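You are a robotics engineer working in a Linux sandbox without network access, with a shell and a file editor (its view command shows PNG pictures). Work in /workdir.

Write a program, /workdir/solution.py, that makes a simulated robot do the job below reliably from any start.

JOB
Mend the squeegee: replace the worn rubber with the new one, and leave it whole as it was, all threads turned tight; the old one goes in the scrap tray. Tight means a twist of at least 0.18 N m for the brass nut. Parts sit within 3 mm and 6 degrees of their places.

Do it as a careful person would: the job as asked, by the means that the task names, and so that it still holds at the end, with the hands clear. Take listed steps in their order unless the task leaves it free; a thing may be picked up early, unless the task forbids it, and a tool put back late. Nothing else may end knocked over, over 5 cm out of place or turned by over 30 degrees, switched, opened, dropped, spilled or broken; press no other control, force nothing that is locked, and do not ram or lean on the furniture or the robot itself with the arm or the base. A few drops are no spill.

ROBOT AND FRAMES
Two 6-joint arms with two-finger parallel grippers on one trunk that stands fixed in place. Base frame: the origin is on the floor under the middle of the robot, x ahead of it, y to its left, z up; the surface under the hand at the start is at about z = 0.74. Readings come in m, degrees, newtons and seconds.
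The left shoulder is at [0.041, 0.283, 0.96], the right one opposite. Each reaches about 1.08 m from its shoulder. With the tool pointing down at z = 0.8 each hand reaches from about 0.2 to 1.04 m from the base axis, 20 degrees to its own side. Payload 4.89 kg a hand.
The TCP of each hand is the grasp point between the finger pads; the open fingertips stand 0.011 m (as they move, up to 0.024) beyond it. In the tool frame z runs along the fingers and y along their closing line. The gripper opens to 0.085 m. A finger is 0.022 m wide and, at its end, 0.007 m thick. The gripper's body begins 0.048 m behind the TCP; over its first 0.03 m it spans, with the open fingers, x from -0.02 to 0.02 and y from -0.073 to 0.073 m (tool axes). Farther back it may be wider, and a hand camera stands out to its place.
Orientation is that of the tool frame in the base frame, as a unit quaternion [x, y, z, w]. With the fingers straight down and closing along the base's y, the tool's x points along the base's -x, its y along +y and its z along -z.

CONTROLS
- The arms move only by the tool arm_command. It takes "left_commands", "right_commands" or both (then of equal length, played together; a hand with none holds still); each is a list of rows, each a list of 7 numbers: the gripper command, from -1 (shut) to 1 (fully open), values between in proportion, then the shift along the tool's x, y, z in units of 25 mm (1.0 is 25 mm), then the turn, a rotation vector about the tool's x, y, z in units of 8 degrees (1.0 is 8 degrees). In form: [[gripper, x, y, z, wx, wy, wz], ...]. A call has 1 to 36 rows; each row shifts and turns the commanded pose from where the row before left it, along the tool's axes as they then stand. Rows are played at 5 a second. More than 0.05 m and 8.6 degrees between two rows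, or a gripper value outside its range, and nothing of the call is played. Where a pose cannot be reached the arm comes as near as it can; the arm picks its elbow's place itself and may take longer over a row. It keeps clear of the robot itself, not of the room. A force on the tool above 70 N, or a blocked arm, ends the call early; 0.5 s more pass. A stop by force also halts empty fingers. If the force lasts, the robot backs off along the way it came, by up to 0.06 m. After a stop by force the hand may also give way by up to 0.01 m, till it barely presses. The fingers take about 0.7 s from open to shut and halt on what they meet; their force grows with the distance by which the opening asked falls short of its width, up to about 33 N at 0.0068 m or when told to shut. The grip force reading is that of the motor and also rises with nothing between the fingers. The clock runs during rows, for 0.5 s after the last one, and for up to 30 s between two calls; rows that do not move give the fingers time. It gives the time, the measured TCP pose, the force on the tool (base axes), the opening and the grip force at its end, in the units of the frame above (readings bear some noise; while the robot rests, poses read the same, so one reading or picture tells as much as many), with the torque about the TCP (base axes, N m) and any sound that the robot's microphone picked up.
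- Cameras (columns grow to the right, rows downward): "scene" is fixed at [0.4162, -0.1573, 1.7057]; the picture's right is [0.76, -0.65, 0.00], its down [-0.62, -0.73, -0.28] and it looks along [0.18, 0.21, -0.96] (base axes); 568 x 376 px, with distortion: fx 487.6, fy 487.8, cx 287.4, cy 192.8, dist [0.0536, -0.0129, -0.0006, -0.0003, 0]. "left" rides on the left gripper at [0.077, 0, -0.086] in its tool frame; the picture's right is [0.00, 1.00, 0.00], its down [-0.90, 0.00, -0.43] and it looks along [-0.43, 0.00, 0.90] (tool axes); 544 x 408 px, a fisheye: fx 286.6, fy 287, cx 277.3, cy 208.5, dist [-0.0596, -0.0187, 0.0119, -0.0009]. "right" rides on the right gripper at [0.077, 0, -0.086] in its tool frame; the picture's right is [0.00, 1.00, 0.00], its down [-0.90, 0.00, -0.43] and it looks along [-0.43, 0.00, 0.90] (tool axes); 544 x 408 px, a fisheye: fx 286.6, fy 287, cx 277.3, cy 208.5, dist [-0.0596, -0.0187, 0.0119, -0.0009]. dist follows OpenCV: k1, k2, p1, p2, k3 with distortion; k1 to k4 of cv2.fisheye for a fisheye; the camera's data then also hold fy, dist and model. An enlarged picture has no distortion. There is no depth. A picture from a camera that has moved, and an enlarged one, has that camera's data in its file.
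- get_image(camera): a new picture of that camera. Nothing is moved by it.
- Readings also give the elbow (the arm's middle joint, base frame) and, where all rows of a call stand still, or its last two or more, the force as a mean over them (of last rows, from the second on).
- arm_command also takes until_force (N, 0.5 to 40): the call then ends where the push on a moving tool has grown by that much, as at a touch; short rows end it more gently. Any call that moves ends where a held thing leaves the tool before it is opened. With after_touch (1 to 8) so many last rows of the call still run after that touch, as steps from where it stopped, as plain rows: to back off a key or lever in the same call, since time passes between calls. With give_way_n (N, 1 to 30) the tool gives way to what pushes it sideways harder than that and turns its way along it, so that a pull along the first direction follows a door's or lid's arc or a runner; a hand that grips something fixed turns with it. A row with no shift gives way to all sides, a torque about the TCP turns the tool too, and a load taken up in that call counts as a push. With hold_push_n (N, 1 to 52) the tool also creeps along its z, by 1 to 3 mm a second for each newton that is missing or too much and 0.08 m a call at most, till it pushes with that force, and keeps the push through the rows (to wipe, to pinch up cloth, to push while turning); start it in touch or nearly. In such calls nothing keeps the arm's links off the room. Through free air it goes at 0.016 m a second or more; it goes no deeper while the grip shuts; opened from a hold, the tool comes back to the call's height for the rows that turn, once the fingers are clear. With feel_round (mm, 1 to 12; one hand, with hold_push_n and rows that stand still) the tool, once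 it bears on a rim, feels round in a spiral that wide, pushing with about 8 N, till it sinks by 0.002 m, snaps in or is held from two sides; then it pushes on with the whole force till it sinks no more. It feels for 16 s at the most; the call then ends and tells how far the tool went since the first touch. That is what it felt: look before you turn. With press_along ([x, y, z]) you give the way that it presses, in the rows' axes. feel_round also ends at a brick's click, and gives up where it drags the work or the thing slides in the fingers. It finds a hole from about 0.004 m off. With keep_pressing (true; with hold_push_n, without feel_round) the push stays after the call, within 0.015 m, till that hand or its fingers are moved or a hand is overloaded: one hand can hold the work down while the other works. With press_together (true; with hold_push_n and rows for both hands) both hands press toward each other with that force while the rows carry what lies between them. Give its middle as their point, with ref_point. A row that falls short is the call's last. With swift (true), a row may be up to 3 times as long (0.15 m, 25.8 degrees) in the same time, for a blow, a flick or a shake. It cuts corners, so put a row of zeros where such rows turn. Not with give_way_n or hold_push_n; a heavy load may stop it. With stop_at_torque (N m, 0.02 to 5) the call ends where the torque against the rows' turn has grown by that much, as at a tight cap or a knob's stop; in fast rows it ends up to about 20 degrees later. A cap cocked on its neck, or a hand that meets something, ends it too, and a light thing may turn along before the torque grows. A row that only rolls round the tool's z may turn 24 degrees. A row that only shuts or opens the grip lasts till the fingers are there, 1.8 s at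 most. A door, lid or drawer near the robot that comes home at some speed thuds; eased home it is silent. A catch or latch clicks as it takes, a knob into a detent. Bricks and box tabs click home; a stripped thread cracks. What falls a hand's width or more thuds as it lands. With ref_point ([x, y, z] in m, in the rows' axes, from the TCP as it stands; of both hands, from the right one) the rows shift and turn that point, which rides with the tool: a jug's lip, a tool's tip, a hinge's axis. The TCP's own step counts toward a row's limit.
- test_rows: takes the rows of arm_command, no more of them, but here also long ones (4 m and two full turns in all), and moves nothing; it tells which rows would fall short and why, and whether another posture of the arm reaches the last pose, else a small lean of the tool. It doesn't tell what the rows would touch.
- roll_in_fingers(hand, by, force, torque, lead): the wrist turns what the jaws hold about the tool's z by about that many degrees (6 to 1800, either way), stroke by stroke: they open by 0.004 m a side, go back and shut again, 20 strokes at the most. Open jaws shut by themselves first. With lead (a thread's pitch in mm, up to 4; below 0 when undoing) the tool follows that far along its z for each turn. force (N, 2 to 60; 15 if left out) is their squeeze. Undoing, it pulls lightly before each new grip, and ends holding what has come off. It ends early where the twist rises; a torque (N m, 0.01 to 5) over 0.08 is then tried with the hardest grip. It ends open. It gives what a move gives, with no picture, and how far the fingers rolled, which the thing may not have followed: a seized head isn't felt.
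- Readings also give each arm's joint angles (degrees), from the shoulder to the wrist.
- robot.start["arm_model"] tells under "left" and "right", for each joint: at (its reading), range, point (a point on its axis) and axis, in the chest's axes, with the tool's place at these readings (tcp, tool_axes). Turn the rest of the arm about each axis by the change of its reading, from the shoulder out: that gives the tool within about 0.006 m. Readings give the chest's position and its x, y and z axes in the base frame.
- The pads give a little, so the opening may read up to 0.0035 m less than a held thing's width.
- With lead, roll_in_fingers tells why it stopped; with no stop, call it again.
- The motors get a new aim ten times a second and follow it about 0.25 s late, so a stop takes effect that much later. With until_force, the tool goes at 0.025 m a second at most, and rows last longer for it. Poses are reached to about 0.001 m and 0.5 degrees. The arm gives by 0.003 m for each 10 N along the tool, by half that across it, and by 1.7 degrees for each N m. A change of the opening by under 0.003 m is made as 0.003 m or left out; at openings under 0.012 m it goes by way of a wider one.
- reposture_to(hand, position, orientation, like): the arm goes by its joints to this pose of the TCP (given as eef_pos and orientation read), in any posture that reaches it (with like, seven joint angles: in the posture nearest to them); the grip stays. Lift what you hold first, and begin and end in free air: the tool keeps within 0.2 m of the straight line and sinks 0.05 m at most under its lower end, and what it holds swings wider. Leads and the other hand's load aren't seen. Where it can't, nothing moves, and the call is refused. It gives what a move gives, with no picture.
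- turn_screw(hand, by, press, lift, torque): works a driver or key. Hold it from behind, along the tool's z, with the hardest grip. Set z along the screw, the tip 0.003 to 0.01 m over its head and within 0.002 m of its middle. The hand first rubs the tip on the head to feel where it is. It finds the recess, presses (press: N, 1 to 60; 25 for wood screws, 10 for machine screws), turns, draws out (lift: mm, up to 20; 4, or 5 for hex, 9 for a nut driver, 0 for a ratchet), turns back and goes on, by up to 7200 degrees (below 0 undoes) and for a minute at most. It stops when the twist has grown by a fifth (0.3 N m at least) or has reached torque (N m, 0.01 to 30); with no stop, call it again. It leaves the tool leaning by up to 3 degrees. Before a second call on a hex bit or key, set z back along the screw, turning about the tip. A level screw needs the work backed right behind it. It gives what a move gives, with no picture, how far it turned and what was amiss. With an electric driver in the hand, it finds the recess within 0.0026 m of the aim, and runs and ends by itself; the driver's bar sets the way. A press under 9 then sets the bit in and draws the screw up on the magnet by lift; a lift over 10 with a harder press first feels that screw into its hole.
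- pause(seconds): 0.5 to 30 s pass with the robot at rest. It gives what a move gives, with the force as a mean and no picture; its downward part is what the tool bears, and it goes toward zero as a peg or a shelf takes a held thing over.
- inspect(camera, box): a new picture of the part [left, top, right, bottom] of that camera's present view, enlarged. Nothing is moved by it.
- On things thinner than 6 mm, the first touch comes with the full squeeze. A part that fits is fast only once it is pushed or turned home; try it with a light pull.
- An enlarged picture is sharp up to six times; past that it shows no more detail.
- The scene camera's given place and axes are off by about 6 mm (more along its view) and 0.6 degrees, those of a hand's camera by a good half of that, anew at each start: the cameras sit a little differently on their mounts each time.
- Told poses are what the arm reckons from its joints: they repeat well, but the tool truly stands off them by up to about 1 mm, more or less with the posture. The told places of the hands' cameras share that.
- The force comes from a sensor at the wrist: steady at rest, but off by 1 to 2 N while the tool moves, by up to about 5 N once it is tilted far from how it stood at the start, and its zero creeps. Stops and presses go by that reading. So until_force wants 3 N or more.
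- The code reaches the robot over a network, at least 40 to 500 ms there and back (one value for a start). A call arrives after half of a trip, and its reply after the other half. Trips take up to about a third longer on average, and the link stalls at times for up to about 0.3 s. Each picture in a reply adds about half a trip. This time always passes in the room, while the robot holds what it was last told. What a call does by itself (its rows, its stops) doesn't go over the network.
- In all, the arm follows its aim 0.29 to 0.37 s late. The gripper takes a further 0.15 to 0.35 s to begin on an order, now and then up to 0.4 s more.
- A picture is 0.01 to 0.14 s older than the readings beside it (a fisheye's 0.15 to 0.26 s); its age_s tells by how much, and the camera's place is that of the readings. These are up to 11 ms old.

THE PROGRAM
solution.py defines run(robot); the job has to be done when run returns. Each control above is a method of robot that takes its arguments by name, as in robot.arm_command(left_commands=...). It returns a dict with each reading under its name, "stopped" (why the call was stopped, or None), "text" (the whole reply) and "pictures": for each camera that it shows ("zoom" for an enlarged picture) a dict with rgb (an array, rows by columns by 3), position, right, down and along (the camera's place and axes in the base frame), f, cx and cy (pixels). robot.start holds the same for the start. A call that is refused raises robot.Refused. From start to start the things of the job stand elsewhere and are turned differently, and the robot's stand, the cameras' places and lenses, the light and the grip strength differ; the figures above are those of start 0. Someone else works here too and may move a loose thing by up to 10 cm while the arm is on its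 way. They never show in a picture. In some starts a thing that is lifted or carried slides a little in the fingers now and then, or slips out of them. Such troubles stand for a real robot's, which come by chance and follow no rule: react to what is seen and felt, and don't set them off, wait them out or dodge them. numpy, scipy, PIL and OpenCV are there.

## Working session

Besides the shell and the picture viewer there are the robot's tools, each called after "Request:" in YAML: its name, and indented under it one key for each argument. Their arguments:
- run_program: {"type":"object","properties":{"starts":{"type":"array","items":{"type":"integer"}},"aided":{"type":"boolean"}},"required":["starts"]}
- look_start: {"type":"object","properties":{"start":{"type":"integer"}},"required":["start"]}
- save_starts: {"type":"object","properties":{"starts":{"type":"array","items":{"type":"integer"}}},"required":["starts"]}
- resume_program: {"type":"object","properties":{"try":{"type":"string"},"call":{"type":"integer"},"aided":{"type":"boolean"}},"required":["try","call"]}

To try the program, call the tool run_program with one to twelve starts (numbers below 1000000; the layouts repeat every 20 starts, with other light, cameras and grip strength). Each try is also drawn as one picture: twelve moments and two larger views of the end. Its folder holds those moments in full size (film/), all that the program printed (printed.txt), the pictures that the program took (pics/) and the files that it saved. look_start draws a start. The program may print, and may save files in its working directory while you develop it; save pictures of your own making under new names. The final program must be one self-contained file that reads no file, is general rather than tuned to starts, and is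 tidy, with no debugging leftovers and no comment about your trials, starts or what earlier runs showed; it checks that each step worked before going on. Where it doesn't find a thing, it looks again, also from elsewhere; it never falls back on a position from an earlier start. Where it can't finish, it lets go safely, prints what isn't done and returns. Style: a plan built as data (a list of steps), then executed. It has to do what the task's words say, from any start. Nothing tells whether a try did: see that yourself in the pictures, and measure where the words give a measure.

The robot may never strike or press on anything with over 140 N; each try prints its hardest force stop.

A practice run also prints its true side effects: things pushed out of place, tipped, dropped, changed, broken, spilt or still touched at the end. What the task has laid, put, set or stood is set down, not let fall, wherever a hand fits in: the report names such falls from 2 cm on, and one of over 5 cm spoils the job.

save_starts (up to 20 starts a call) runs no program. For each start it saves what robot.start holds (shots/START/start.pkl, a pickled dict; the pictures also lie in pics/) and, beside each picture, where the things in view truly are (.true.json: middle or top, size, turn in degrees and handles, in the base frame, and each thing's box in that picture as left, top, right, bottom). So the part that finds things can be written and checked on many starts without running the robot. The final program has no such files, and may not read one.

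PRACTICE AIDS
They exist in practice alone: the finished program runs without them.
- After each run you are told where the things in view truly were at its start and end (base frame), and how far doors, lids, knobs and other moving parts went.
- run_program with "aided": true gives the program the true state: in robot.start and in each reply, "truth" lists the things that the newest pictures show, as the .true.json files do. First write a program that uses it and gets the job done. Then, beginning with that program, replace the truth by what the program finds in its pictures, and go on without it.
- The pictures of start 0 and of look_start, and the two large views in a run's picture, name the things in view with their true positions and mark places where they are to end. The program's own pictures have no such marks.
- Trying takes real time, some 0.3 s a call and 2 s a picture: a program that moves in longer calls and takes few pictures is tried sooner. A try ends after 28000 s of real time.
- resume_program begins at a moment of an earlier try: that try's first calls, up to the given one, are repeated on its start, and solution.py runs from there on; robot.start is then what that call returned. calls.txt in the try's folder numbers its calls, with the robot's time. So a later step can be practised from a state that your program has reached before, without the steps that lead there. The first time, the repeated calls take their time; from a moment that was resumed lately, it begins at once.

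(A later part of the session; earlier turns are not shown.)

```bash
cd /workdir && cat src/job.py; cat dev/hook.py
```

```text
# ---------------------------------------------------------------- the steps

SEARCH_PLACES = [(0.66, 0.0), (0.66, 0.25), (0.66, -0.25), (0.45, 0.0), (0.45, 0.3), (0.45, -0.3), (0.8, 0.0)]
NUT_ROW = -0.108  # the nuts wait on the board behind the cradle
STACK_ROW = 0.075  # the bar and the worn rubber wait in front of it
THREAD = 0.006  # how far a nut travels on its stud
FIRST_WING_ANGLE = 28  # started at this angle to the bar, a nut ends with its wings about along it
CENTRING = 0.00007  # how far the hand gives way per newton that a nut pulls it aside
TIGHT = 0.26  # N m, well over the 0.18 asked for


class Job(Bench):

    def find_squeegee(self):
        for x, y in SEARCH_PLACES:
            lookout = level([x, y, BAR_HEIGHT + 0.2])
            self.use(lookout).jaws = OPEN
            views = self.look_from(lookout)
            seeds = scatter(SQUEEGEE, views[0], np.array([x, y, BAR_HEIGHT]), 0.3, self.rng)
            fit = search(SQUEEGEE, views, seeds, ON_BOARD, self.rng)
            if fit.colour > 0.35 and fit.edges > 0.25:
                self.frames = {arm: fit.pose for arm in self.arms}
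                return
        raise Failed('the squeegee is not to be seen')

    def measure_squeegee(self, side):
        """View it from three sides and touch its bar; that also tells how this hand's camera sits."""
        arm = self.switch(next(arm for arm in self.arms if arm.side == side))
        arm.jaws, rough, sightings = OPEN, self.squeegee, []
        ahead = arm.neutral(rough) + wrap(heading(rough) - arm.neutral(rough), 90)
        for turn, height in ((0, 0.14), (90, 0.09), (0, 0.075), (-90, 0.075)):
            views = self.look_from(level(raised(rough, height)[:3, 3], ahead + turn), placed(rough, 0.01 * UP))
            rough = self.fit_near(SQUEEGEE, views[:1], rough, (0.005, 0.004, 0, 0, 0, 1)).pose
            fit = refine(SQUEEGEE, views, rough, (0.003, 0.003, 0.004, 0.5, 0.5, 1), 0.003)
            require(fit.colour > 0.35 and fit.edges > 0.5, 'the squeegee is not clearly seen')
            sightings.append((views, fit.pose))
        _, rough, _ = calibrate(sightings, rough)
        rough = raised(rough, self.feel(rough @ frame([STUD_X[2] / 2, 0, 0]), 0.012))
        mount, squeegee, error = calibrate(sightings, rough)
        require(error < 0.0005, 'the views of the squeegee do not agree')
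        arm.mount, arm.board_colour, self.frames[arm] = mount, sightings[2][0][0].board, squeegee
        self.places = {BAR: SEATS[BAR], WORN: SEATS[WORN], **dict(enumerate(frame(grid(STUD_X, 0, 0))))}

    def find_part(self, part):
        self.note(part, self.spot(part, level(self.squeegee[:3, 3]))[1])

    def measure_studs(self, views):
        steps = np.linspace(-0.003, 0.003, 5)
        starts = self.squeegee @ frame(grid(steps, steps, 0))
        fit = best_fit(STUDS, views, starts, (0.0015, 0.0015, 0.0003, 0, 0, 0.7), 0.0015)
        require(fit.edges > 0.5, 'the studs are not clearly seen')
        self.update_squeegee(fit.pose)

    def nut_on_stud(self, number):
        """The pose of the nut on this stud, or None if the stud is seen bare."""
        views, nut = self.see_nut(self.at(STUD_X[number], 0, 0), STUD_TOP)
        if nut is None:
            self.measure_studs(views)
        return nut

    def wound_up(self, pose, direction):
        """The pose or its half turn, whichever leaves the wrist room for a long stroke."""
        return pose if -150 <= direction * self.arm.wrist(pose) < 30 else pose @ HALF_TURN

    def strokes(self, direction, **stops):
        """Turn the nut between the fingers by half turns, anticlockwise for direction 1.

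        Yields after each, with the nut still held: its height, and whether a stop ended the stroke.
        """
        arm = self.arm
        height = self.height(arm.aim) - NUT_GRIP
        for _ in range(24):
            arm.jaws, angle = SHUT, 90 * direction - arm.wrist(arm.aim)
            rise = np.clip(height + PITCH * angle / 360, 0, max(THREAD, height)) - height
            stopped = arm.play([arm.row(), *arm.roll_rows(angle, rise)], **stops)
            require(abs(arm.width - HUB_WIDTH) < 0.003, 'the nut is not between the fingers')
            height += rise
            yield height, stopped
            axis = np.append((arm.aim[:3, 3] + CENTRING * arm.force)[:2], self.squeegee[2, 3] + height + NUT_GRIP)
            back = -180 * direction if direction * arm.wrist(arm.aim) > 30 else 0
            arm.jaws = NUT_OPENING
            arm.play([arm.row(), *arm.rows(arm.aim, level(axis, heading(arm.aim))), *arm.roll_rows(back)])
            arm.tare()
        raise Failed('the nut turns without end')

    def grip_on_stud(self, nut, direction):
        nut = raised(nut, -self.height(nut)) if self.height(nut) < 0.001 else nut
        grip = self.wound_up(raised(nut, NUT_GRIP), direction)
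        require(self.reach(grip, NUT_OPENING, slack=0.001), 'the fingers do not get round the nut')

    def comes_free(self):
        """Try the held nut with a light pull."""
        arm, held = self.arm, self.arm.aim
        arm.move(raised(held, 0.003))
        if arm.force[2] > -1.5:
            return True
        arm.move(held)
        return False

    def take_nut_off(self, number):
        arm = self.use(self.squeegee)
        nut = self.nut_on_stud(number)
        if nut is None:
            self.pick_nut(number)
        else:
            self.grip_on_stud(nut, 1)
            strokes_at_top = 0
            for height, _ in self.strokes(1):
                strokes_at_top += height > THREAD - 0.0002
                if strokes_at_top > 1 and self.comes_free():
                    break
            nut = arm.pose @ frame(-NUT_GRIP * UP)
            self.take(number, nut, HUB_WIDTH, nut[2, 3])
        wait = facing(self.at(STUD_X[number], NUT_ROW, BOARD), self.load_pose())
        self.load = self.load._replace(origin=wait)
        self.carry(raised(wait, self.height(self.load_pose()) - BOARD))
        self.lower_load(wait)
        self.release()
        require(self.height(self.find_nut(number)) < BOARD + 0.003, 'the nut does not stand on the board')

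    def off_seat(self, strip, pose):
        """How far a strip's holes lie beside and above their places on the studs."""
        ends = grid([STUD_X[0], STUD_X[2]], -strip.hole_offset, -strip.thickness / 2)
        holes = placed(np.linalg.inv(self.squeegee) @ pose, ends)
        beside = np.hypot(np.abs(holes[:, 0]) - STUD_X[2], holes[:, 1]).max()
        return beside, holes[:, 2].max() - SEATS[strip][2, 3] + strip.thickness / 2

    def on_studs(self, strip, pose):
        beside, above = self.off_seat(strip, pose)
        return beside < 0.004 and above < 0.015

    def flank(self, arm, strip):
        """Set a hand's fingers beside one end of a seated strip; gives the way toward the strip."""
        squeegee, opening = self.frames[arm], 0.016
        end = np.sign(squeegee[1, 0] * arm.shoulder[1])
        corner = squeegee @ level([end * (HALF_LENGTH + 0.004), strip.hole_offset, CRADLE_TOP], 90 + 90 * end)
        touching = corner @ frame(turn=[0, -4, 0]) @ frame([-0.011, 0, fingertip(opening)])
        require(self.reach(raised(touching, 0.004), opening, arm=arm) and arm.push(raised(touching, -0.004), 3, 0.001),
                "the cradle's end is not where it was seen")
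        arm.move(raised(arm.aim, max(0.0015, SEATS[strip][2, 3] - 0.002 - CRADLE_TOP)))
        arm.tare()
        return corner[:3, 0]

    def lift_by_ends(self, strip):
        """The handle's ridge leaves no room for a finger, so both hands take a strip off by its ends."""
        def squeeze():
            return np.array([-arm.force @ way for arm, way in zip(self.arms, inward)])

        inward = np.array([self.flank(arm, strip) for arm in self.arms])
        rise = CLEARANCE + strip.thickness / 2 - SEATS[strip][2, 3]
        try:
            move_both(self.arms, 0.003 * inward, 0.002)
            for _ in range(10):
                if squeeze().mean() < 10:
                    move_both(self.arms, 0.001 * inward * (squeeze() < squeeze().min() + 3)[:, None], 0.002)
            for shift, stride in ((rise * UP, 0.003), ((STACK_ROW - strip.hole_offset) * self.squeegee[:3, 1], 0.01)):
                require(squeeze().min() > 5, f'the hands have no hold on the {strip.name}')
                move_both(self.arms, [shift, shift], stride)
            self.places[strip] = frame([0, STACK_ROW, strip.rest])
        finally:
            move_both(self.arms, [-0.052 * UP] * 2, 0.002, until_force=4)
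            move_both(self.arms, -0.008 * inward, 0.002)
            move_both(self.arms, [0.08 * UP] * 2, 0.02)

    def lay_strip(self, strip, pose, goal, margin):
        """Take a strip and lay it down, either way round, within a margin of the height of a goal."""
        arm = self.arm
        pose = arm.easiest(pose)
        goal = min(goal, goal @ HALF_TURN, key=lambda end: abs(arm.wrist(end)) + abs(arm.wrist(end) - arm.wrist(pose)))
        self.pick_strip(strip, pose, goal)
        self.carry(raised(goal, CLEARANCE + strip.thickness / 2 - self.height(goal)))
        require(self.lower_load(goal) < margin, f'the {strip.name} does not go down')
        self.release()

    def take_strip_off(self, strip):
        self.use(self.squeegee)
        if self.on_studs(strip, self.locate(strip)):
            self.lift_by_ends(strip)
            self.use(self.squeegee)
            require(not self.on_studs(strip, self.locate(strip)), f'the {strip.name} is still on the studs')
        if self.places[strip][1, 3] < STACK_ROW / 2 and abs(self.places[strip][0, 3]) < HALF_LENGTH:
            self.lay_strip(strip, self.where(strip), self.at(0, STACK_ROW, strip.rest), 0.015)

    def put_on_studs(self, strip):
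        """Measure the studs from beside them and the held strip over them, then slide it down."""
        arm, seat = self.arm, SEATS[strip]
        over = CLEARANCE + strip.thickness / 2 - seat[2, 3]
        ahead = np.sign(self.hand_for(self.squeegee @ seat)[:3, 0] @ self.squeegee[:3, 0])
        for x, y in ((0, 0), (0, 0), (0, 0.001), (0, -0.001), (0.001, 0), (-0.001, 0)):
            self.carry(self.at(0.015 * ahead, 0.065, seat[2, 3] + over), turned_by=0.35)
            studs = placed(self.squeegee, [[STUD_X[0] * ahead, 0, 0.005], [0, 0, 0.005]])
            self.measure_studs(arm.look(*studs))
            goal = self.at(x, y, 0) @ seat
            self.carry(raised(goal, over))
            self.regard_load(strip.squeezed(arm.width), (0.004, 0.001, 0.002, 1.5, 2, 0.7),
                             [STUD_X[0] * ahead, -strip.hole_offset, 0], [0, -strip.hole_offset, 0])
            arm.settle(self.hand_for(raised(goal, over)))
            lowest = max(0.0, RIDGE_TOP + BITE - seat[2, 3] - strip.thickness / 2)
            if self.lower_load(raised(goal, lowest)) < 0.008:
                return self.release()
            arm.move(self.hand_for(raised(goal, over)), stride=0.005)
        raise Failed(f'the {strip.name} does not go onto the studs')

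    def fit_strip(self, strip):
        self.use(self.where(strip), self.squeegee)
        pose, goal = self.locate(strip), self.squeegee @ SEATS[strip]
        if not self.on_studs(strip, pose):
            self.pick_strip(strip, pose if strip.hole_offset else facing(pose, goal), goal)
            self.put_on_studs(strip)
            pose = self.locate(strip)
            require(self.on_studs(strip, pose), f'the {strip.name} does not lie on the studs')
        margin = max(self.off_seat(strip, pose)[1], 0) + 0.005
        for x in (STUD_X[0] / 2, STUD_X[2] / 2):
            gap = self.feel(self.at(x, 0, SEATS[strip][2, 3] + strip.thickness / 2), margin, force=6)
        require(abs(gap) < 0.0015, f'the {strip.name} does not lie flat in its seat')

    def in_tray(self, pose, tray):
        corners = placed(np.linalg.inv(tray) @ pose, WORN.shape.hulls[0].points)
        return np.all(np.abs(corners[:, :2]) < np.add(TRAY_INSIDE, 0.002)) and corners[:, 2].max() < -0.007

    def scrap_worn(self):
        self.use(self.where(WORN), self.where(TRAY))
        tray, pose = self.locate(TRAY), self.locate(WORN)
        if not self.in_tray(pose, tray):
            self.lay_strip(WORN, pose, raised(tray, WORN.thickness / 2 - TRAY_DEPTH), 0.005)
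            require(self.in_tray(self.locate(WORN), self.locate(TRAY)), 'the worn rubber does not lie in the tray')

    def start_nut(self, number):
        """Set a loose nut on the tip of its stud."""
        arm = self.arm
        self.pick_nut(number)
        goal = self.at(STUD_X[number], 0, THREAD, FIRST_WING_ANGLE)
        goal = self.wound_up(self.hand_for(goal), -1) @ self.load.grasp
        self.carry(raised(goal, self.height(self.load_pose()) - THREAD))
        self.regard_load(NUT.shape, (0.002, 0.0007, 0.002, 1, 4, 6), 0.01 * UP)
        grasp = self.load.grasp
        require(np.hypot(*grasp[:2, 3]) < 0.0015 and tilt(grasp) < 5, 'the nut has slid in the fingers')
        self.load = self.load._replace(grasp=upright(grasp))
        arm.settle(self.hand_for(raised(goal, CLEARANCE - THREAD)))
        require(abs(self.lower_load(goal)) < 0.002, 'the nut does not go onto the stud')
        self.note(number, goal)
        self.load = None

    def snug(self):
        """Go on in small steps till the twist, read twice at rest, is enough; false if it does not rise."""
        arm, twists = self.arm, []
        while arm.wrist(arm.aim) > -155 and (len(twists) < 8 or max(twists[-2:]) > 0.08):
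            arm.play(arm.roll_rows(-5) + [arm.row()] * 2)
            twists.append(arm.twist)
            if len(twists) > 1 and min(twists[-2:]) > TIGHT:
                return True
        return False

    def put_nut_on(self, number):
        arm = self.use(self.squeegee)
        nut = self.nut_on_stud(number)
        if nut is None:
            self.start_nut(number)
        else:
            self.grip_on_stud(nut, -1)
            arm.set_jaws(SHUT)
        if self.height(arm.pose) - NUT_GRIP > THREAD - 0.002:
            arm.move(raised(arm.aim, -0.0012))
        for _, stopped in self.strokes(-1, stop_at_torque=0.1):
            if stopped and self.snug():
                break
        arm.set_jaws(NUT_OPENING)
        self.release()
        nut = self.nut_on_stud(number)
        require(nut is not None and self.height(nut) < 0.0015, 'the nut is not down on the bar')
        self.note(number, nut)

    def recover(self):
        self.let_go()
        if all(arm.board_colour is not None for arm in self.arms):
            self.refind_squeegee()

    def withdraw(self):
        for arm in self.arms:
            self.park(arm)


# ---------------------------------------------------------------- the plan

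Step = namedtuple('Step', 'title action arguments')

PLAN = [
    Step('find the squeegee', Job.find_squeegee, ()),
    *(Step(f'measure it with the {side} hand', Job.measure_squeegee, (side,)) for side in ('left', 'right')),
    *(Step(f'find the {part.name}', Job.find_part, (part,)) for part in (NEW, TRAY)),
    *(Step(f'take nut {number + 1} off', Job.take_nut_off, (number,)) for number in (0, 1, 2)),
    *(Step(f'lift the {strip.name} off', Job.take_strip_off, (strip,)) for strip in (BAR, WORN)),
    Step('lay the worn rubber in the scrap tray', Job.scrap_worn, ()),
    *(Step(f'put the {strip.name} on the studs', Job.fit_strip, (strip,)) for strip in (NEW, BAR)),
    *(Step(f'put nut {number + 1} on and turn it tight', Job.put_nut_on, (number,)) for number in (1, 0, 2)),
]
ATTEMPTS = 5


def attempt(title, action, *arguments, robot):
    """Run an action; true if it worked, else it says why not."""
    try:
        action(*arguments)
    except (Failed, robot.Refused) as failure:
        print(f'{title}: {failure}')
        return False
    return True


def run(robot):
    job = Job(robot)
    for index, step in enumerate(PLAN):
        for _ in range(ATTEMPTS):
            if attempt(step.title, step.action, job, *step.arguments, robot=robot):
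                break
            attempt('let go and look again', job.recover, robot=robot)
        else:
            print('Not done:', '; '.join(left.title for left in PLAN[index:]))
            break
    else:
        print('Done: the squeegee has its new rubber, its nuts are tight and the worn rubber is in the tray.')
    attempt('withdraw', job.withdraw, robot=robot)


# ======== development hook (not part of the final program)
import pickle as _pk, time as _tm
np.set_printoptions(precision=4, suppress=True, linewidth=220)
def _log(*a):
    with open('log.txt', 'a') as f: print(*a, file=f)
class _Proxy:
    def __init__(s, robot): s._r = robot; s.n = 0; s.truth = []; s.time = robot.start['time_s']; s.pics = 0
    def __getattr__(s, name):
        f = getattr(s._r, name)
        if name in ('start', 'Refused'): return f
        def call(**k):
            r = f(**k); s.n += 1; s.time = r.get('time_s', s.time)
            t = r.get('truth')
            if t and name == 'get_image': s.truth = t['things'] if isinstance(t, dict) else t
            if name == 'arm_command':
                for side in ('left', 'right'):
                    if side + '_commands' in k:
                        H = frame(r[side + '_eef_pos'], Rotation.from_quat(r[side + '_orientation']).as_rotvec(degrees=True)) @ FLIP
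                        more = [l for l in r['text'].split('\n') if l and not l.startswith(('left', 'right', 'chest', 'time', 'stopped'))]
                        _log(f"   .{s.n} {s.time:.0f}s {side[0]} n{len(k[side + '_commands'])}", H[:3, 3], f'y{heading(H):.1f} t{tilt(H):.1f} w', r[side + '_width'], 'f', r[side + '_ft_force'], 'tz', r[side + '_ft_torque'][2], {a: b for a, b in k.items() if 'commands' not in a} or '', (r['stopped'] or '').replace('stopped in row ', 'STOP').replace('hand): the ', '')[:40], str(more)[:100] if more else '')
            return r
        return call
_P = None; _J = None
_NAMES = {id(NEW.shape): 'new rubber', id(WORN.shape): 'worn rubber', id(BAR.shape): 'clamp bar', id(NUT.shape): 'brass nut', id(TRAY.shape): 'scrap tray', id(SQUEEGEE): 'clamp bar', id(STUDS): 'handle', id(CRADLE): 'handle'}
_look = Arm.look
def _look2(self, *d):
    v = _look(self, *d); _P.pics += 1
    for w in v: w.tag = _P.pics
    out = {'views': [dict(w.lens, rgb=cv2.imencode('.png', w.lens['rgb'])[1]) for w in v], 'mount': self.mount, 'tool': self.pose @ FLIP, 'w': self.width, 'board': self.board_colour, 'truth': _P.truth, 'side': self.side, 'squeegee': _J.frames.get(self)}
    _pk.dump(out, open(f'v{_P.pics:03d}.pkl', 'wb')); return v
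Arm.look = _look2
def _report(kind, shape, views, fit):
    name = _NAMES.get(id(shape)) or {'green': 'new rubber', 'steel': 'clamp bar', 'worn': 'worn rubber'}[shape.spots[0][0]]
    p = fit.pose; c = placed(p, {'brass nut': [0, 0, .01], 'scrap tray': [0, 0, -.014], 'handle': [0, -.024, -.009]}.get(name, [0, 0, -.005 * (shape is SQUEEGEE)]))
    xs = [x for x in _P.truth if name in x['name']]; e = ''
    if xs:
        x = min(xs, key=lambda x: np.linalg.norm(x['centre'] - c)); e = f"ERR {((c - x['centre']) * 1e3).round(1)} yaw {wrap(heading(p) - x['yaw'] - 90 * (name == 'scrap tray'), 180):.1f} true tilt {x['tilt']}"
    _log(f'  {kind} {name} v{[w.tag for w in views]}', p[:3, 3], f'y{heading(p):.1f} t{tilt(p):.1f} col {fit.colour:.2f} edg {fit.edges:.2f}', e)
_search, _refine, _calibrate, _best = search, refine, calibrate, best_fit
_depth = [0]
def search(shape, views, *a):
    _depth[0] += 1; fit = _search(shape, views, *a); _depth[0] -= 1; _report('search', shape, views, fit); return fit
def refine(shape, views, *a):
    fit = _refine(shape, views, *a)
    if not _depth[0]: _report('refine', shape, views, fit)
    return fit
def best_fit(shape, views, *a):
    _depth[0] += 1; fit = _best(shape, views, *a); _depth[0] -= 1
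    if not _depth[0]: _report('best', shape, views, fit)
    return fit
def calibrate(*a):
    r = _calibrate(*a); _log('  calibrate', r[0] * [1e3, 1e3, 1e3, 1, 1, 1], r[1][:3, 3], round(heading(r[1]), 2), round(r[2] * 1e3, 2)); return r
_KEYS = {'NEW': NEW, 'WORN': WORN, 'BAR': BAR, 'TRAY': TRAY}
_attempt = attempt
def attempt(title, action, *arguments, robot):
    j = _J; names = {v: k for k, v in _KEYS.items()}
    st = {'arms': [(a.mount.tolist(), None if a.board_colour is None else a.board_colour.tolist(), a.jaws) for a in j.arms], 'arm': j.arms.index(j.arm), 'frames': [j.frames[a].tolist() for a in j.arms] if j.frames else None, 'places': {names.get(k, k): v.tolist() for k, v in j.places.items()}, 'title': title}
    open(f'state{_P.n:04d}.txt', 'w').write(repr(st).replace('np.float64', 'float'))
    _log(f'== {title} (call {_P.n}, {_P.time:.0f}s)')
    def wrapped(*a):
        try: action(*a)
        except Exception as e: _log('!! FAILED', repr(e)); raise
    return _attempt(title, wrapped, *arguments, robot=robot)
_init = Job.__init__
def _init2(self, robot):
    global _J
    _init(self, robot); _J = self
    if _STATE:
        for a, (m, b, w) in zip(self.arms, _STATE['arms']): a.mount, a.board_colour, a.jaws = np.array(m), b and np.array(b), w
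        self.arm = self.arms[_STATE['arm']]; self.frames = dict(zip(self.arms, map(np.array, _STATE['frames'])))
        self.places = {_KEYS.get(k, k): np.array(v) for k, v in _STATE['places'].items()}
Job.__init__ = _init2
_run = run
_STATE = None; _LAST = None
def run(robot):
    global _P
    _P = _Proxy(robot)
    titles = [s.title for s in PLAN]
    PLAN[:] = PLAN[titles.index(_STATE['title']) if _STATE else 0:next(i + 1 for i, t in enumerate(titles) if _LAST in t) if _LAST else None]
    _run(_P); _log('END', _P.time)
```

```bash
cd /workdir && cp -r src dev/src_014 && ls; ls dev; cat dev/lg.sh dev/f.sh dev/sm.sh dev/t18.py; ls tries 2>/dev/null | tail -15
```

```text
build.sh
dev
pics
runs
shots
solution.py
src
start0
v
col.py
col2.py
e1.py
e2.py
e3.py
e4.py
f.sh
hook.py
lg.sh
lib.py
mont.py
mounts.pkl
pk.py
sm.sh
src_013
src_014
sv.py
t1.py
t10.py
t11.py
t12.py
t13.py
t14.py
t15.py
t16.py
t17.py
t18.py
t19.py
t2.py
t3.py
t4.py
t5.py
t6.py
t7.py
t8.py
t9.py
vt.py
#!/bin/bash
# lg.sh run from to : compact log between patterns
sed -n "/$2/,/$3/p" /workdir/runs/$1/log.txt | sed "s/true tilt/tt/; s/{'until_force': \([0-9]*\)}/uf\1/; s/{'stop_at_torque': \([0-9.]*\)}/sat\1/; s/ (left.*\| (right.*//; s/^ *//; s/  */ /g; s/, / /g" | cut -c1-150
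#!/bin/bash
sed 's/true tilt/tt/; s/{.until_force.: \([0-9]*\)}/uf\1/; s/{.stop_at_torque.: \([0-9.]*\)}/sat/; s/ (left.*\| (right.*//; s/^ *//; s/  */ /g; s/, / /g' | cut -c1-${1:-135}
#!/bin/bash
# sm.sh run : failures per start
for d in /workdir/runs/$1_start*; do echo "## $(basename $d) $(tail -1 $d/log.txt | cut -c1-20) $(grep -c '^==' $d/log.txt) steps"; awk '/^==/{t=$0} /^!!/{print "   " substr(t,4) " -> " substr($0,11,130)}' $d/log.txt; done
import re,glob,sys,numpy as np
np.set_printoptions(precision=1,suppress=True)
for d in sorted(glob.glob(f'runs/{sys.argv[1]}_start*')):
    txt=open(d+'/log.txt').read()
    for n in '123':
        parts=[p for p in txt.split('== ') if p.startswith(f'put nut {n}')]
        if not parts: continue
        rows=lambda p:[(np.array(m[1].split(),float),float(m[2]),float(m[3]),np.array(eval(m[4])),m[5]) for m in re.finditer(r'\.\d+ \d+s . n\d+ \[(.*?)\] y(\S+) t\S+ w (\S+) f (\[.*?\]) tz \S+ (.*)',p)]
        st=[r for r in rows(parts[-1]) if 'stop_at' in r[4] and 'STOP' not in r[4]]
        if len(st)<5: continue
        axis=np.mean([r[0][:2] for r in st[2:]],axis=0)
        for p in parts:
            R=rows(p); k=[i for i,r in enumerate(R) if "force': 12" in r[4]]
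            if not k: continue
            pick=R[k[0]-1][0]; c=[r for r in R[k[0]+1:] if 'until_force' in r[4] and 'STOP' in r[4]]
            m=re.search(r'refine brass nut v\[(\d+), \1\] \[(.*?)\]',p[p.index("force': 12"):]); i=[j for j,r in enumerate(R) if j>k[0]][0]
            inh=(np.array(m[2].split(),float)-R[i][0])*1e3
            b=re.search(r'best handle v\S+ \S+ \[(.*?)\] y(\S+)',p); y=np.radians(float(b[2])); stud=np.array(b[1].split(),float)[:2]+(int(n)-2)*.075*np.array([np.cos(y),np.sin(y)])
            for r in c: print(d[9:],n,'MISS' if '!!' in p else 'ok  ','dz',round((r[0][2]-pick[2]-.033)*1e3,1),'hand-axis',(r[0][:2]-axis)*1e3,'inhand',inh[:2],'seen-axis',(stud-axis)*1e3,'strokes',len(st))
```

```bash
cd /workdir && python dev/t18.py 014; bash dev/sm.sh 014
```

```text
start0 1 MISS dz 2.7 hand-axis [0.6 0.4] inhand [0.7 0.1] seen-axis [ 0.7 -0. ] strokes 12
start0 1 ok   dz 2.6 hand-axis [0.8 0.4] inhand [0.2 0.3] seen-axis [ 0.4 -0.2] strokes 12
start0 2 ok   dz 0.0 hand-axis [-0.   0.7] inhand [ 0.5 -0.4] seen-axis [ 0.8 -0.1] strokes 11
start0 3 MISS dz 2.9 hand-axis [0.2 1.2] inhand [0.5 0.2] seen-axis [0.6 0.8] strokes 11
start0 3 ok   dz 0.0 hand-axis [-0.2  0.4] inhand [ 0.5 -0.3] seen-axis [0.5 0.7] strokes 11
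start10 1 ok   dz 2.1 hand-axis [ 0.3 -0.4] inhand [-0.2  0.8] seen-axis [-0.7  0. ] strokes 12
start10 2 ok   dz 0.0 hand-axis [-0.1 -0. ] inhand [-0.5  0.5] seen-axis [-0.4  0.5] strokes 11
start10 3 ok   dz -0.0 hand-axis [-0. -0.] inhand [-0.5  0.6] seen-axis [-0.2  0.1] strokes 11
start11 1 ok   dz 2.2 hand-axis [ 0.3 -0.1] inhand [-0.2  0.5] seen-axis [-0.2  0.4] strokes 13
start11 2 ok   dz 2.2 hand-axis [-0.1 -0.1] inhand [-0.8  0.8] seen-axis [-0.9 -0.1] strokes 12
start11 3 MISS dz 1.7 hand-axis [ 0.4 -0.7] inhand [-0.7  0.4] seen-axis [-0.5  0. ] strokes 11
start11 3 ok   dz -0.2 hand-axis [-0.2  0.3] inhand [-0.5 -0.1] seen-axis [-0.5  0. ] strokes 11
start2 1 ok   dz -0.2 hand-axis [ 0.  -0.2] inhand [ 0.  -0.3] seen-axis [ 0.3 -0.6] strokes 11
start2 2 ok   dz 2.3 hand-axis [ 0.  -0.2] inhand [-0.3 -0.2] seen-axis [-0.2 -0.4] strokes 12
start2 3 ok   dz -0.0 hand-axis [ 0.3 -0.3] inhand [0.1 1.2] seen-axis [0.1 0.7] strokes 11
start3 1 ok   dz 2.9 hand-axis [ 0.  -0.5] inhand [-0.2  0.5] seen-axis [-0.4 -0.1] strokes 12
start3 2 ok   dz 2.8 hand-axis [0.3 0.4] inhand [-0.3 -0.3] seen-axis [-0.3 -0.1] strokes 13
start3 3 MISS dz 3.3 hand-axis [-0.2 -0.9] inhand [-0.2  0.2] seen-axis [-0.2 -0.3] strokes 13
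start3 3 ok   dz 3.0 hand-axis [-0.3 -0.1] inhand [ 0.1 -0.1] seen-axis [-0.3 -0.2] strokes 13
start5 1 ok   dz 0.2 hand-axis [ 0.2 -0.3] inhand [0.  0.3] seen-axis [0.6 0.1] strokes 11
start5 2 ok   dz 2.4 hand-axis [ 0.6 -0.1] inhand [-0.6  0.2] seen-axis [-0.2  0.2] strokes 12
start5 3 ok   dz 2.3 hand-axis [0.5 0.1] inhand [ 0.3 -0.3] seen-axis [0.3 0.2] strokes 12
start6 1 ok   dz -0.1 hand-axis [-0.1 -0.1] inhand [-1.2  0.4] seen-axis [-1.1 -0.3] strokes 12
start6 2 ok   dz 0.0 hand-axis [-0.1  0. ] inhand [-1.1 -0.3] seen-axis [-0.8  0.2] strokes 11
start6 3 ok   dz 0.3 hand-axis [0.1 0. ] inhand [-0.7  0.1] seen-axis [-0.5 -0.1] strokes 12
start7 1 ok   dz -0.1 hand-axis [-0.6  0.2] inhand [-0.5  0. ] seen-axis [-0.6  0.3] strokes 12
start7 2 ok   dz 2.6 hand-axis [ 0.5 -0.5] inhand [1.7 0.4] seen-axis [-1.5  0.5] strokes 12
start7 3 ok   dz 0.0 hand-axis [-1.  -0.1] inhand [-0.4  0.6] seen-axis [-1.  -0.1] strokes 12
## 014_start0 END 1457.7 25 steps
   lift the clamp bar off (call 184, 470s) -> Failed('the views of the clamp bar do not agree')
   put nut 1 on and turn it tight (call 443, 1027s) -> Failed('the nut does not go onto the stud')
   put nut 3 on and turn it tight (call 539, 1227s) -> Failed('the nut does not go onto the stud')
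   put nut 3 on and turn it tight (call 572, 1284s) -> Failed('the studs are not clearly seen')
## 014_start1 END 707.8 21 steps
   take nut 3 off (call 138, 329s) -> Failed('the part slipped out of the fingers')
   lift the clamp bar off (call 220, 498s) -> Failed('the views of the clamp bar do not agree')
   lift the clamp bar off (call 264, 595s) -> Failed('the views of the clamp bar do not agree')
   lift the clamp bar off (call 277, 622s) -> Failed('the views of the clamp bar do not agree')
   lift the clamp bar off (call 290, 648s) -> Failed('the views of the clamp bar do not agree')
   lift the clamp bar off (call 303, 676s) -> Failed('the views of the clamp bar do not agree')
## 014_start10 END 1224.7 17 steps
## 014_start11 END 1312.1 23 steps
   measure it with the right hand (call 20, 37s) -> Failed('the squeegee is not clearly seen')
   put nut 3 on and turn it tight (call 490, 1056s) -> Failed('the nut has slid in the fingers')
   put nut 3 on and turn it tight (call 520, 1115s) -> Failed('the nut does not go onto the stud')
## 014_start14 END 647.7 19 steps
   lift the clamp bar off (call 187, 442s) -> Failed('the views of the clamp bar do not agree')
   lift the clamp bar off (call 230, 536s) -> Failed('the views of the clamp bar do not agree')
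   lift the clamp bar off (call 243, 563s) -> Failed('the views of the clamp bar do not agree')
   lift the clamp bar off (call 256, 590s) -> Failed('the views of the clamp bar do not agree')
   lift the clamp bar off (call 269, 616s) -> Failed('the views of the clamp bar do not agree')
## 014_start2 END 1228.5 17 steps
## 014_start3 END 1439.8 19 steps
   put nut 3 on and turn it tight (call 498, 1199s) -> Failed('the nut does not go onto the stud')
## 014_start4 END 587.9 19 steps
   lift the clamp bar off (call 186, 446s) -> Failed('the views of the clamp bar do not agree')
   lift the clamp bar off (call 199, 472s) -> Failed('the views of the clamp bar do not agree')
   lift the clamp bar off (call 212, 500s) -> Failed('the views of the clamp bar do not agree')
   lift the clamp bar off (call 225, 528s) -> Failed('the views of the clamp bar do not agree')
   lift the clamp bar off (call 238, 555s) -> Failed('the views of the clamp bar do not agree')
## 014_start5 END 1268.4 21 steps
   measure it with the left hand (call 3, 6s) -> Failed('the squeegee is not clearly seen')
   put the new rubber on the studs (call 283, 668s) -> Failed('the right hand was stopped: stopped in row 17 (right hand): the held thing left the tool; the commanded pose is now the me
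## 014_start6 END 1264.4 17 steps
## 014_start7 END 1431.5 19 steps
   put the new rubber on the studs (call 283, 729s) -> Failed('the new rubber does not lie on the studs')
## 014_start8 END 991.1 24 steps
   put nut 2 on and turn it tight (call 356, 808s) -> Failed('the fingers shut to 0 mm')
   put nut 2 on and turn it tight (call 378, 841s) -> Failed('the nut is boxed in')
   put nut 2 on and turn it tight (call 407, 887s) -> Failed('the nut is boxed in')
   put nut 2 on and turn it tight (call 426, 920s) -> Failed('the nut is boxed in')
   put nut 2 on and turn it tight (call 445, 953s) -> Failed('the nut is boxed in')
```

```bash
cd /workdir && cat dev/t19.py; cat dev/vt.py; bash dev/lg.sh 014_start3 'put nut 3 on' 'END' | head -90
```

```text
exec(open('/workdir/dev/vt.py').read())
import re
for S in (NEW,WORN):
    def model(r, toponly):
        top, half = .0045, .026
        return Shape([grid([-.11,.11],[-half,half],[top-1e-4 if toponly else -top, top])], S.shape.spots, rims=[ring(r, top, x,-.01) for x in STUD_X], spacing=.005)
    M={'box4':model(.004,0),'box3.5':model(.0035,0),'top3.5':model(.0035,1)}
    res={k:[] for k in M}
    for d in sorted(glob.glob('runs/014_start*')):
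        run=os.path.basename(d); seen=set()
        for l in open(d+'/log.txt'):
            m=re.match(r'\s+search '+S.name+r' v\[(\d+), (\d+)\] \[.*?\] y(\S+)',l)
            if not m or m[1]==m[2] or len(seen)>5: continue
            seen.add(m[1]); a,p=loadv(run,int(m[1])); b,p=loadv(run,int(m[2])); t=tr(p['truth'],S.name)[0]
            if t['tilt']: continue
            true=level(t['centre'],t['yaw'])
            for k,sh in M.items():
                f=refine(sh,[a[0],b[0]],true@frame([.001,.001,.001]),BAR.spread); g=refine(sh,[a[0],b[0]],true@HALF_TURN,BAR.spread)
                res[k].append([f.edges,f.edges-g.edges,*((f.pose[:3,3]-true[:3,3])*1e3),tilt(f.pose)])
    for k,r in res.items():
        r=np.array(r); print(S.name,k,len(r),'edges min/10%/med',np.percentile(r[:,0],[0,10,50]).round(2),'lead min',r[:,1].min().round(2),'mean',r[:,2:].mean(0).round(2),'sd',r[:,2:].std(0).round(2),'max',abs(r[:,2:]).max(0).round(1))
import pickle,glob,sys,time,os
from PIL import Image,ImageDraw
exec(''.join(open(f'/workdir/src/{n}.py').read() for n in ('head','geometry','shapes','vision')))
np.set_printoptions(precision=4,suppress=True,linewidth=200)
rng=np.random.default_rng(0)
def load(f,mount=np.zeros(6)):
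    p=pickle.load(open(f if f.endswith('.pkl') else f+'.pkl','rb'))
    tool=np.eye(4); tool[:3,:3]=Rotation.from_quat(p['q']).as_matrix(); tool[:3,3]=p['p']
    v=[View(p['wide'],mount,tool,p['w'])]
    if 'zoom' in p: v.append(View(p['zoom'],mount,tool,p['w'],v[0].board))
    t=p['truth']; t=t['things'] if isinstance(t,dict) else t
    return v,t,tool
def tr(t,name): return [x for x in t if name in x['name']]
def draw(v,items=(),mask=True,scale=1,text=''):
    im=v.lens['rgb'].copy()
    if mask: im[~v.clear]=im[~v.clear]//2+np.array([0,0,100],np.uint8)
    im=cv2.resize(im,None,fx=scale,fy=scale,interpolation=cv2.INTER_CUBIC)
    for sh,pose in items:
        s=sh.visible(placed(np.linalg.inv(pose),v.camera[:3,3]))
        for u in (v.project(placed(pose,sh.points[s]))+.5)*scale-.5:
            if np.all(np.abs(u)<5000): cv2.circle(im,(int(round(u[0]*16)),int(round(u[1]*16))),12,(0,255,255),-1,cv2.LINE_AA,4)
    cv2.putText(im,text,(3,14),0,.45,(255,255,0),1)
    return im
def mont(ims,cols,out='v/a.png'):
    h=max(i.shape[0] for i in ims); w=max(i.shape[1] for i in ims)
    M=np.zeros((h*((len(ims)+cols-1)//cols),w*cols,3),np.uint8)
    for k,i in enumerate(ims): M[k//cols*h:k//cols*h+i.shape[0],k%cols*w:k%cols*w+i.shape[1]]=i
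    Image.fromarray(M).save(out)
FLAT=np.array([.008,.005,0,0,0,6])
def loadv(run, n):
    p=pickle.load(open(f'/workdir/runs/{run}/v{n:03d}.pkl','rb')); out=[]
    for l in p['views']:
        l=dict(l,rgb=cv2.imdecode(l['rgb'],1)); out.append(View(l,p['mount'],p['tool'],p['w'],out[0].board if out else p['board']))
    return out,p
== put nut 3 on and turn it tight (call 498 1199s)
.499 1203s l n9 [ 0.6297 -0.076 0.8544] y-90.2 t0.0 w 0.0442 f [0.1 0.9 0.5] tz 0.03 
.502 1206s l n4 [ 0.6298 -0.0056 0.8543] y-90.2 t0.0 w 0.0442 f [0.3 0.5 0.6] tz 0.03 
search brass nut v[75 76] [ 0.6352 -0.0276 0.7916] y3.3 t0.0 col -0.40 edg 0.14 ERR [ 6.2 -86.6 12.6] yaw -41.7 tt 0
best handle v[75 76] [0.6284 0.0586 0.7791] y-90.0 t0.0 col 0.15 edg 0.98 ERR [-0.6 -0.4 0.1] yaw 1.0 tt 0
.505 1210s l n7 [ 0.4998 -0.0724 0.854 ] y-110.5 t0.0 w 0.0442 f [0.9 0.3 0.2] tz 0.03 
.508 1213s l n5 [ 0.5244 -0.0068 0.8539] y-110.5 t0.0 w 0.0442 f [0.4 -0.5 0.3] tz 0.02 
search brass nut v[77 78] [ 0.5217 -0.0157 0.7508] y69.2 t0.0 col 0.99 edg 0.96 ERR [-0.3 -0.7 -1.2] yaw 0.2 tt 0
.511 1217s l n3 [ 0.522 -0.0158 0.854 ] y-110.5 t0.0 w 0.0301 f [0.3 0.5 0.4] tz 0.04 
.512 1221s l n16 [ 0.5221 -0.0159 0.7903] y-111.0 t0.0 w 0.0301 f [1.0 -0.3 1.0] tz 0.03 uf4 
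.513 1223s l n5 [ 0.5221 -0.016 0.778 ] y-111.0 t0.0 w 0.0301 f [0.9 0.6 0.9] tz 0.04 uf4 
.514 1224s l n1 [ 0.5221 -0.016 0.7779] y-111.0 t0.0 w 0.0141 f [0.8 0.4 1.1] tz 0.04 
.515 1228s l n10 [ 0.5218 -0.0155 0.823 ] y-111.0 t0.0 w 0.0141 f [0.5 0.1 -0.1] tz 0.03 uf12 
.516 1235s l n32 [ 0.6279 -0.0161 0.8231] y117.8 t0.2 w 0.0141 f [0.5 0.4 0.1] tz 0.02 
refine brass nut v[79 79] [ 0.6277 -0.0159 0.7963] y-61.8 t1.6 col 0.62 edg 0.85 ERR [-0.4 0.3 -0.7] yaw 0.2 tt 0
.519 1237s l n3 [ 0.6284 -0.017 0.823 ] y117.8 t0.2 w 0.0141 f [0.4 0.3 -0.4] tz 0.03 
.520 1239s l n4 [ 0.6284 -0.017 0.8231] y117.8 t0.2 w 0.0141 f [0.2 0.2 0.6] tz 0.05 
.521 1241s l n4 [ 0.6291 -0.0159 0.8223] y117.7 t0.3 w 0.0141 f [1.2 0.1 0.5] tz 0.03 
.522 1242s l n4 [ 0.6289 -0.0158 0.8232] y117.7 t0.3 w 0.0141 f [0.3 0.3 0.4] tz 0.04 
.523 1244s l n4 [ 0.6283 -0.017 0.8225] y117.3 t0.1 w 0.0141 f [0.5 0.1 0.7] tz 0.04 
.524 1246s l n2 [ 0.6283 -0.0171 0.8169] y117.7 t0.1 w 0.0141 f [0.2 0.2 0.2] tz 0.05 uf4 
.525 1248s l n13 [ 0.6284 -0.017 0.8142] y117.7 t0.1 w 0.0141 f [0.5 0.4 1.5] tz 0.05 uf3 STOP7
!! FAILED Failed('the nut does not go onto the stud')
== let go and look again (call 525 1248s)
.526 1250s l n5 [ 0.6284 -0.017 0.8277] y117.7 t0.1 w 0.0141 f [0.6 0.4 0.2] tz 0.03 
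.527 1257s l n32 [ 0.5218 -0.0152 0.8275] y-111.0 t0.1 w 0.0141 f [1.1 0.2 0.6] tz 0.02 
.528 1261s l n15 [ 0.5217 -0.0151 0.7823] y-111.3 t0.1 w 0.0141 f [0.8 0.2 0.8] tz 0.04 uf4 
.529 1264s l n13 [ 0.5217 -0.0153 0.7777] y-111.3 t0.1 w 0.0141 f [0.2 0.6 1.3] tz 0.03 uf3 STOP8
.530 1265s l n1 [ 0.5217 -0.0153 0.7777] y-111.3 t0.1 w 0.0259 f [0.5 0.4 1.1] tz 0.03 
.531 1267s l n4 [ 0.5214 -0.0151 0.813 ] y-111.3 t0.1 w 0.0259 f [0.2 0.3 0.3] tz 0.0 
.532 1271s l n18 [0.6083 0.059 0.9194] y0.1 t0.1 w 0.0851 f [0.3 -0.2 0.3] tz 0.02 
search handle v[80] [0.6293 0.0594 0.7792] y-89.9 t0.0 col 0.68 edg 0.53 ERR [0.3 0.3 0.2] yaw 1.1 tt 0
.534 1276s l n14 [0.6095 0.0596 0.8687] y-90.0 t0.1 w 0.0851 f [0.8 -0.4 0.9] tz 0.05 
search handle v[80 81] [0.6293 0.0599 0.7792] y-89.9 t0.0 col 0.69 edg 0.44 ERR [0.3 0.8 0.2] yaw 1.1 tt 0
== put nut 3 on and turn it tight (call 535 1276s)
.536 1280s l n6 [ 0.6285 -0.0765 0.8536] y-90.0 t0.4 w 0.0442 f [0.7 0.7 0.3] tz 0.04 
.539 1282s l n5 [ 0.6288 -0.0062 0.8543] y-90.0 t0.2 w 0.0442 f [0.2 0.2 0.6] tz 0.05 
search brass nut v[82 83] [ 0.6321 -0.016 0.8043] y-4.4 t0.0 col -0.40 edg 0.26 ERR [ 3.1 -75. 25.3] yaw -49.4 tt 0
best handle v[82 83] [0.6283 0.0587 0.7791] y-90.0 t0.0 col 0.15 edg 1.00 ERR [-0.7 -0.3 0.1] yaw 1.0 tt 0
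.542 1288s l n7 [ 0.5003 -0.0712 0.8545] y-110.5 t0.3 w 0.0442 f [0.9 0.7 0.1] tz 0.03 
.545 1290s l n4 [ 0.5254 -0.0063 0.8542] y-111.0 t0.3 w 0.0442 f [0.7 -0.3 1.1] tz 0.04 
search brass nut v[84 85] [ 0.5215 -0.0151 0.7511] y68.7 t0.0 col 0.99 edg 0.98 ERR [-0.5 -1.1 -0.9] yaw -0.3 tt 0
.548 1293s l n3 [ 0.5215 -0.0155 0.8542] y-111.3 t0.1 w 0.0301 f [0.7 0.4 0.6] tz 0.03 
.549 1298s l n16 [ 0.5216 -0.0156 0.7905] y-111.3 t0.1 w 0.0301 f [0.5 0.7 1.1] tz 0.06 uf4 
.550 1299s l n5 [ 0.5219 -0.0158 0.778 ] y-111.3 t0.1 w 0.0301 f [0.7 -0.2 1.0] tz 0.05 uf4 
.551 1301s l n1 [ 0.5219 -0.0158 0.7781] y-111.3 t0.1 w 0.0141 f [0.9 -0.2 1.1] tz 0.05 
.552 1304s l n9 [ 0.5215 -0.0157 0.8233] y-111.3 t0.1 w 0.0141 f [0.8 0.6 -0.4] tz 0.03 uf12 
.553 1311s l n32 [ 0.6272 -0.0164 0.8233] y118.2 t0.0 w 0.0141 f [-0.2 0.3 0.2] tz 0.03 
refine brass nut v[86 86] [ 0.6273 -0.0165 0.7961] y-61.5 t1.6 col 0.64 edg 0.88 ERR [-0.7 0.8 -0.9] yaw 0.5 tt 0
.556 1314s l n3 [ 0.6282 -0.0162 0.8232] y118.2 t0.0 w 0.0141 f [-0.1 0.1 0.0] tz 0.03 
.557 1315s l n2 [ 0.6282 -0.0159 0.8173] y117.6 t0.0 w 0.0141 f [0.3 0.2 0.8] tz 0.05 uf4 
.558 1317s l n13 [ 0.6283 -0.0162 0.8141] y117.6 t0.2 w 0.0141 f [0.5 0.4 1.5] tz 0.04 uf3 STOP6
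.559 1318s l n3 [ 0.6283 -0.0161 0.814 ] y117.6 t0.2 w 0.0141 f [0.5 0.7 3.5] tz 0.05 
.560 1322s l n12 [ 0.6283 -0.0168 0.8113] y-116.5 t0.1 w 0.0141 f [1.7 -0.2 -0.9] tz 0.07 sat0.1 
.561 1325s l n10 [ 0.6283 -0.0168 0.8126] y63.4 t0.2 w 0.0442 f [0.2 -0.7 0.2] tz 0.04 
.562 1329s l n9 [ 0.6291 -0.0155 0.8121] y-117.3 t0.5 w 0.0141 f [2.2 4.1 1.1] tz 0.07 sat0.1 
.563 1333s l n10 [ 0.6286 -0.0158 0.812 ] y63.2 t0.1 w 0.0442 f [0.8 0.6 0.2] tz 0.04 
.564 1336s l n9 [ 0.6285 -0.0163 0.8115] y-116.7 t0.1 w 0.0141 f [0.3 0.4 0.7] tz 0.07 sat0.1 
.565 1339s l n10 [ 0.6286 -0.0163 0.8115] y63.1 t0.1 w 0.0442 f [0.3 0.7 0.5] tz 0.04 
.566 1343s l n9 [ 0.6288 -0.0158 0.8111] y-116.9 t0.1 w 0.0141 f [0.7 0.0 1.1] tz 0.05 sat0.1 
.567 1347s l n10 [ 0.6289 -0.0159 0.8112] y63.1 t0.4 w 0.0442 f [0.3 -0.1 0.2] tz 0.04 
.568 1351s l n9 [ 0.6286 -0.0164 0.8108] y-116.8 t0.1 w 0.0141 f [0.1 -0.1 3.9] tz 0.07 sat0.1 
.569 1354s l n10 [ 0.6284 -0.0162 0.81 ] y63.3 t0.4 w 0.0442 f [0.3 0.1 1.2] tz 0.04 
.570 1359s l n9 [ 0.6287 -0.0162 0.8095] y-116.7 t0.3 w 0.0141 f [0.6 0.2 0.8] tz 0.08 sat0.1 
.571 1362s l n10 [ 0.6287 -0.0163 0.81 ] y63.3 t0.2 w 0.0442 f [0.5 0.8 0.5] tz 0.04 
.572 1366s l n9 [ 0.6287 -0.0162 0.8095] y-116.9 t0.0 w 0.0141 f [0.3 0.5 0.9] tz 0.07 sat0.1 
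.573 1370s l n10 [ 0.6288 -0.0163 0.8096] y63.3 t0.1 w 0.0442 f [0.6 -0.2 0.3] tz 0.03 
.574 1374s l n9 [ 0.6284 -0.0161 0.8094] y-116.8 t0.1 w 0.0141 f [0.0 0.5 2.7] tz 0.07 sat0.1 
.575 1377s l n10 [ 0.6285 -0.0158 0.809 ] y63.2 t0.1 w 0.0442 f [0.5 0.4 0.3] tz 0.03 
.576 1381s l n9 [ 0.6286 -0.0162 0.8085] y-116.9 t0.1 w 0.0141 f [-0.2 0.3 1.4] tz 0.07 sat0.1 
.577 1384s l n10 [ 0.6286 -0.0162 0.8085] y63.4 t0.3 w 0.0442 f [0.4 0.4 0.7] tz 0.04 
.578 1388s l n9 [ 0.6287 -0.0159 0.8081] y-116.9 t0.1 w 0.0141 f [0.8 0.3 1.2] tz 0.06 sat0.1 
.579 1392s l n10 [ 0.629 -0.0159 0.8078] y63.4 t0.3 w 0.0442 f [0.9 0.1 0.2] tz 0.04 
.580 1396s l n9 [ 0.6285 -0.0161 0.8073] y-116.9 t0.2 w 0.0141 f [0.4 -0.1 0.9] tz 0.06 sat0.1 
.581 1399s l n10 [ 0.6286 -0.0161 0.8073] y63.1 t0.2 w 0.0442 f [0.5 0.3 0.8] tz 0.03 
.582 1403s l n9 [ 0.6288 -0.0156 0.8069] y-116.7 t0.2 w 0.0141 f [0.7 0.2 0.7] tz 0.06 sat0.1 
.583 1407s l n10 [ 0.629 -0.0157 0.8071] y63.1 t0.2 w 0.0442 f [0.1 0.2 0.8] tz 0.04 
.584 1411s l n9 [ 0.6286 -0.0161 0.8068] y-117.1 t0.1 w 0.0141 f [-2.5 -0.6 3.3] tz 0.08 sat0.1 
.585 1414s l n10 [ 0.6288 -0.0161 0.8068] y63.3 t0.1 w 0.0442 f [0.4 0.3 0.7] tz 0.04 
.586 1417s l n9 [ 0.6287 -0.0162 0.8065] y20.0 t0.2 w 0.0134 f [0.0 -0.1 0.8] tz -0.17 sat0.1 STOP5
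.587 1418s l n3 [ 0.6288 -0.0162 0.8065] y15.7 t0.1 w 0.0134 f [0.5 0.4 0.8] tz 0.04 
.588 1420s l n3 [ 0.6288 -0.0161 0.8065] y11.0 t0.1 w 0.0131 f [0.5 0.3 0.4] tz -0.01 
.589 1421s l n3 [ 0.6288 -0.0161 0.8065] y6.1 t0.2 w 0.0128 f [0.8 0.0 0.6] tz 0.26 
.590 1423s l n3 [ 0.6283 -0.0161 0.8065] y1.5 t0.3 w 0.0131 f [-0.9 0.7 0.9] tz 0.48 
.591 1424s l n3 [ 0.6283 -0.0161 0.8065] y-3.6 t0.3 w 0.0134 f [1.7 -0.6 1.1] tz 0.59 
.592 1426s l n1 [ 0.6284 -0.0161 0.8065] y-4.1 t0.3 w 0.0445 f [0.3 0.2 0.6] tz 0.04 
.593 1428s l n4 [ 0.6288 -0.0154 0.8418] y-4.1 t0.3 w 0.0445 f [0.1 -0.4 0.2] tz 0.04 
.594 1431s l n14 [ 0.6281 -0.0765 0.8538] y-89.8 t0.1 w 0.0445 f [0.5 0.7 0.8] tz 0.04 
.597 1434s l n5 [ 0.6287 -0.0067 0.8539] y-89.8 t0.1 w 0.0445 f [0.7 -0.4 0.6] tz 0.04 
search brass nut v[87 88] [ 0.6283 -0.0164 0.7793] y-159.3 t0.0 col 0.87 edg 0.97 ERR [ 0.3 -0.4 0.3] yaw -0.3 tt 0
```

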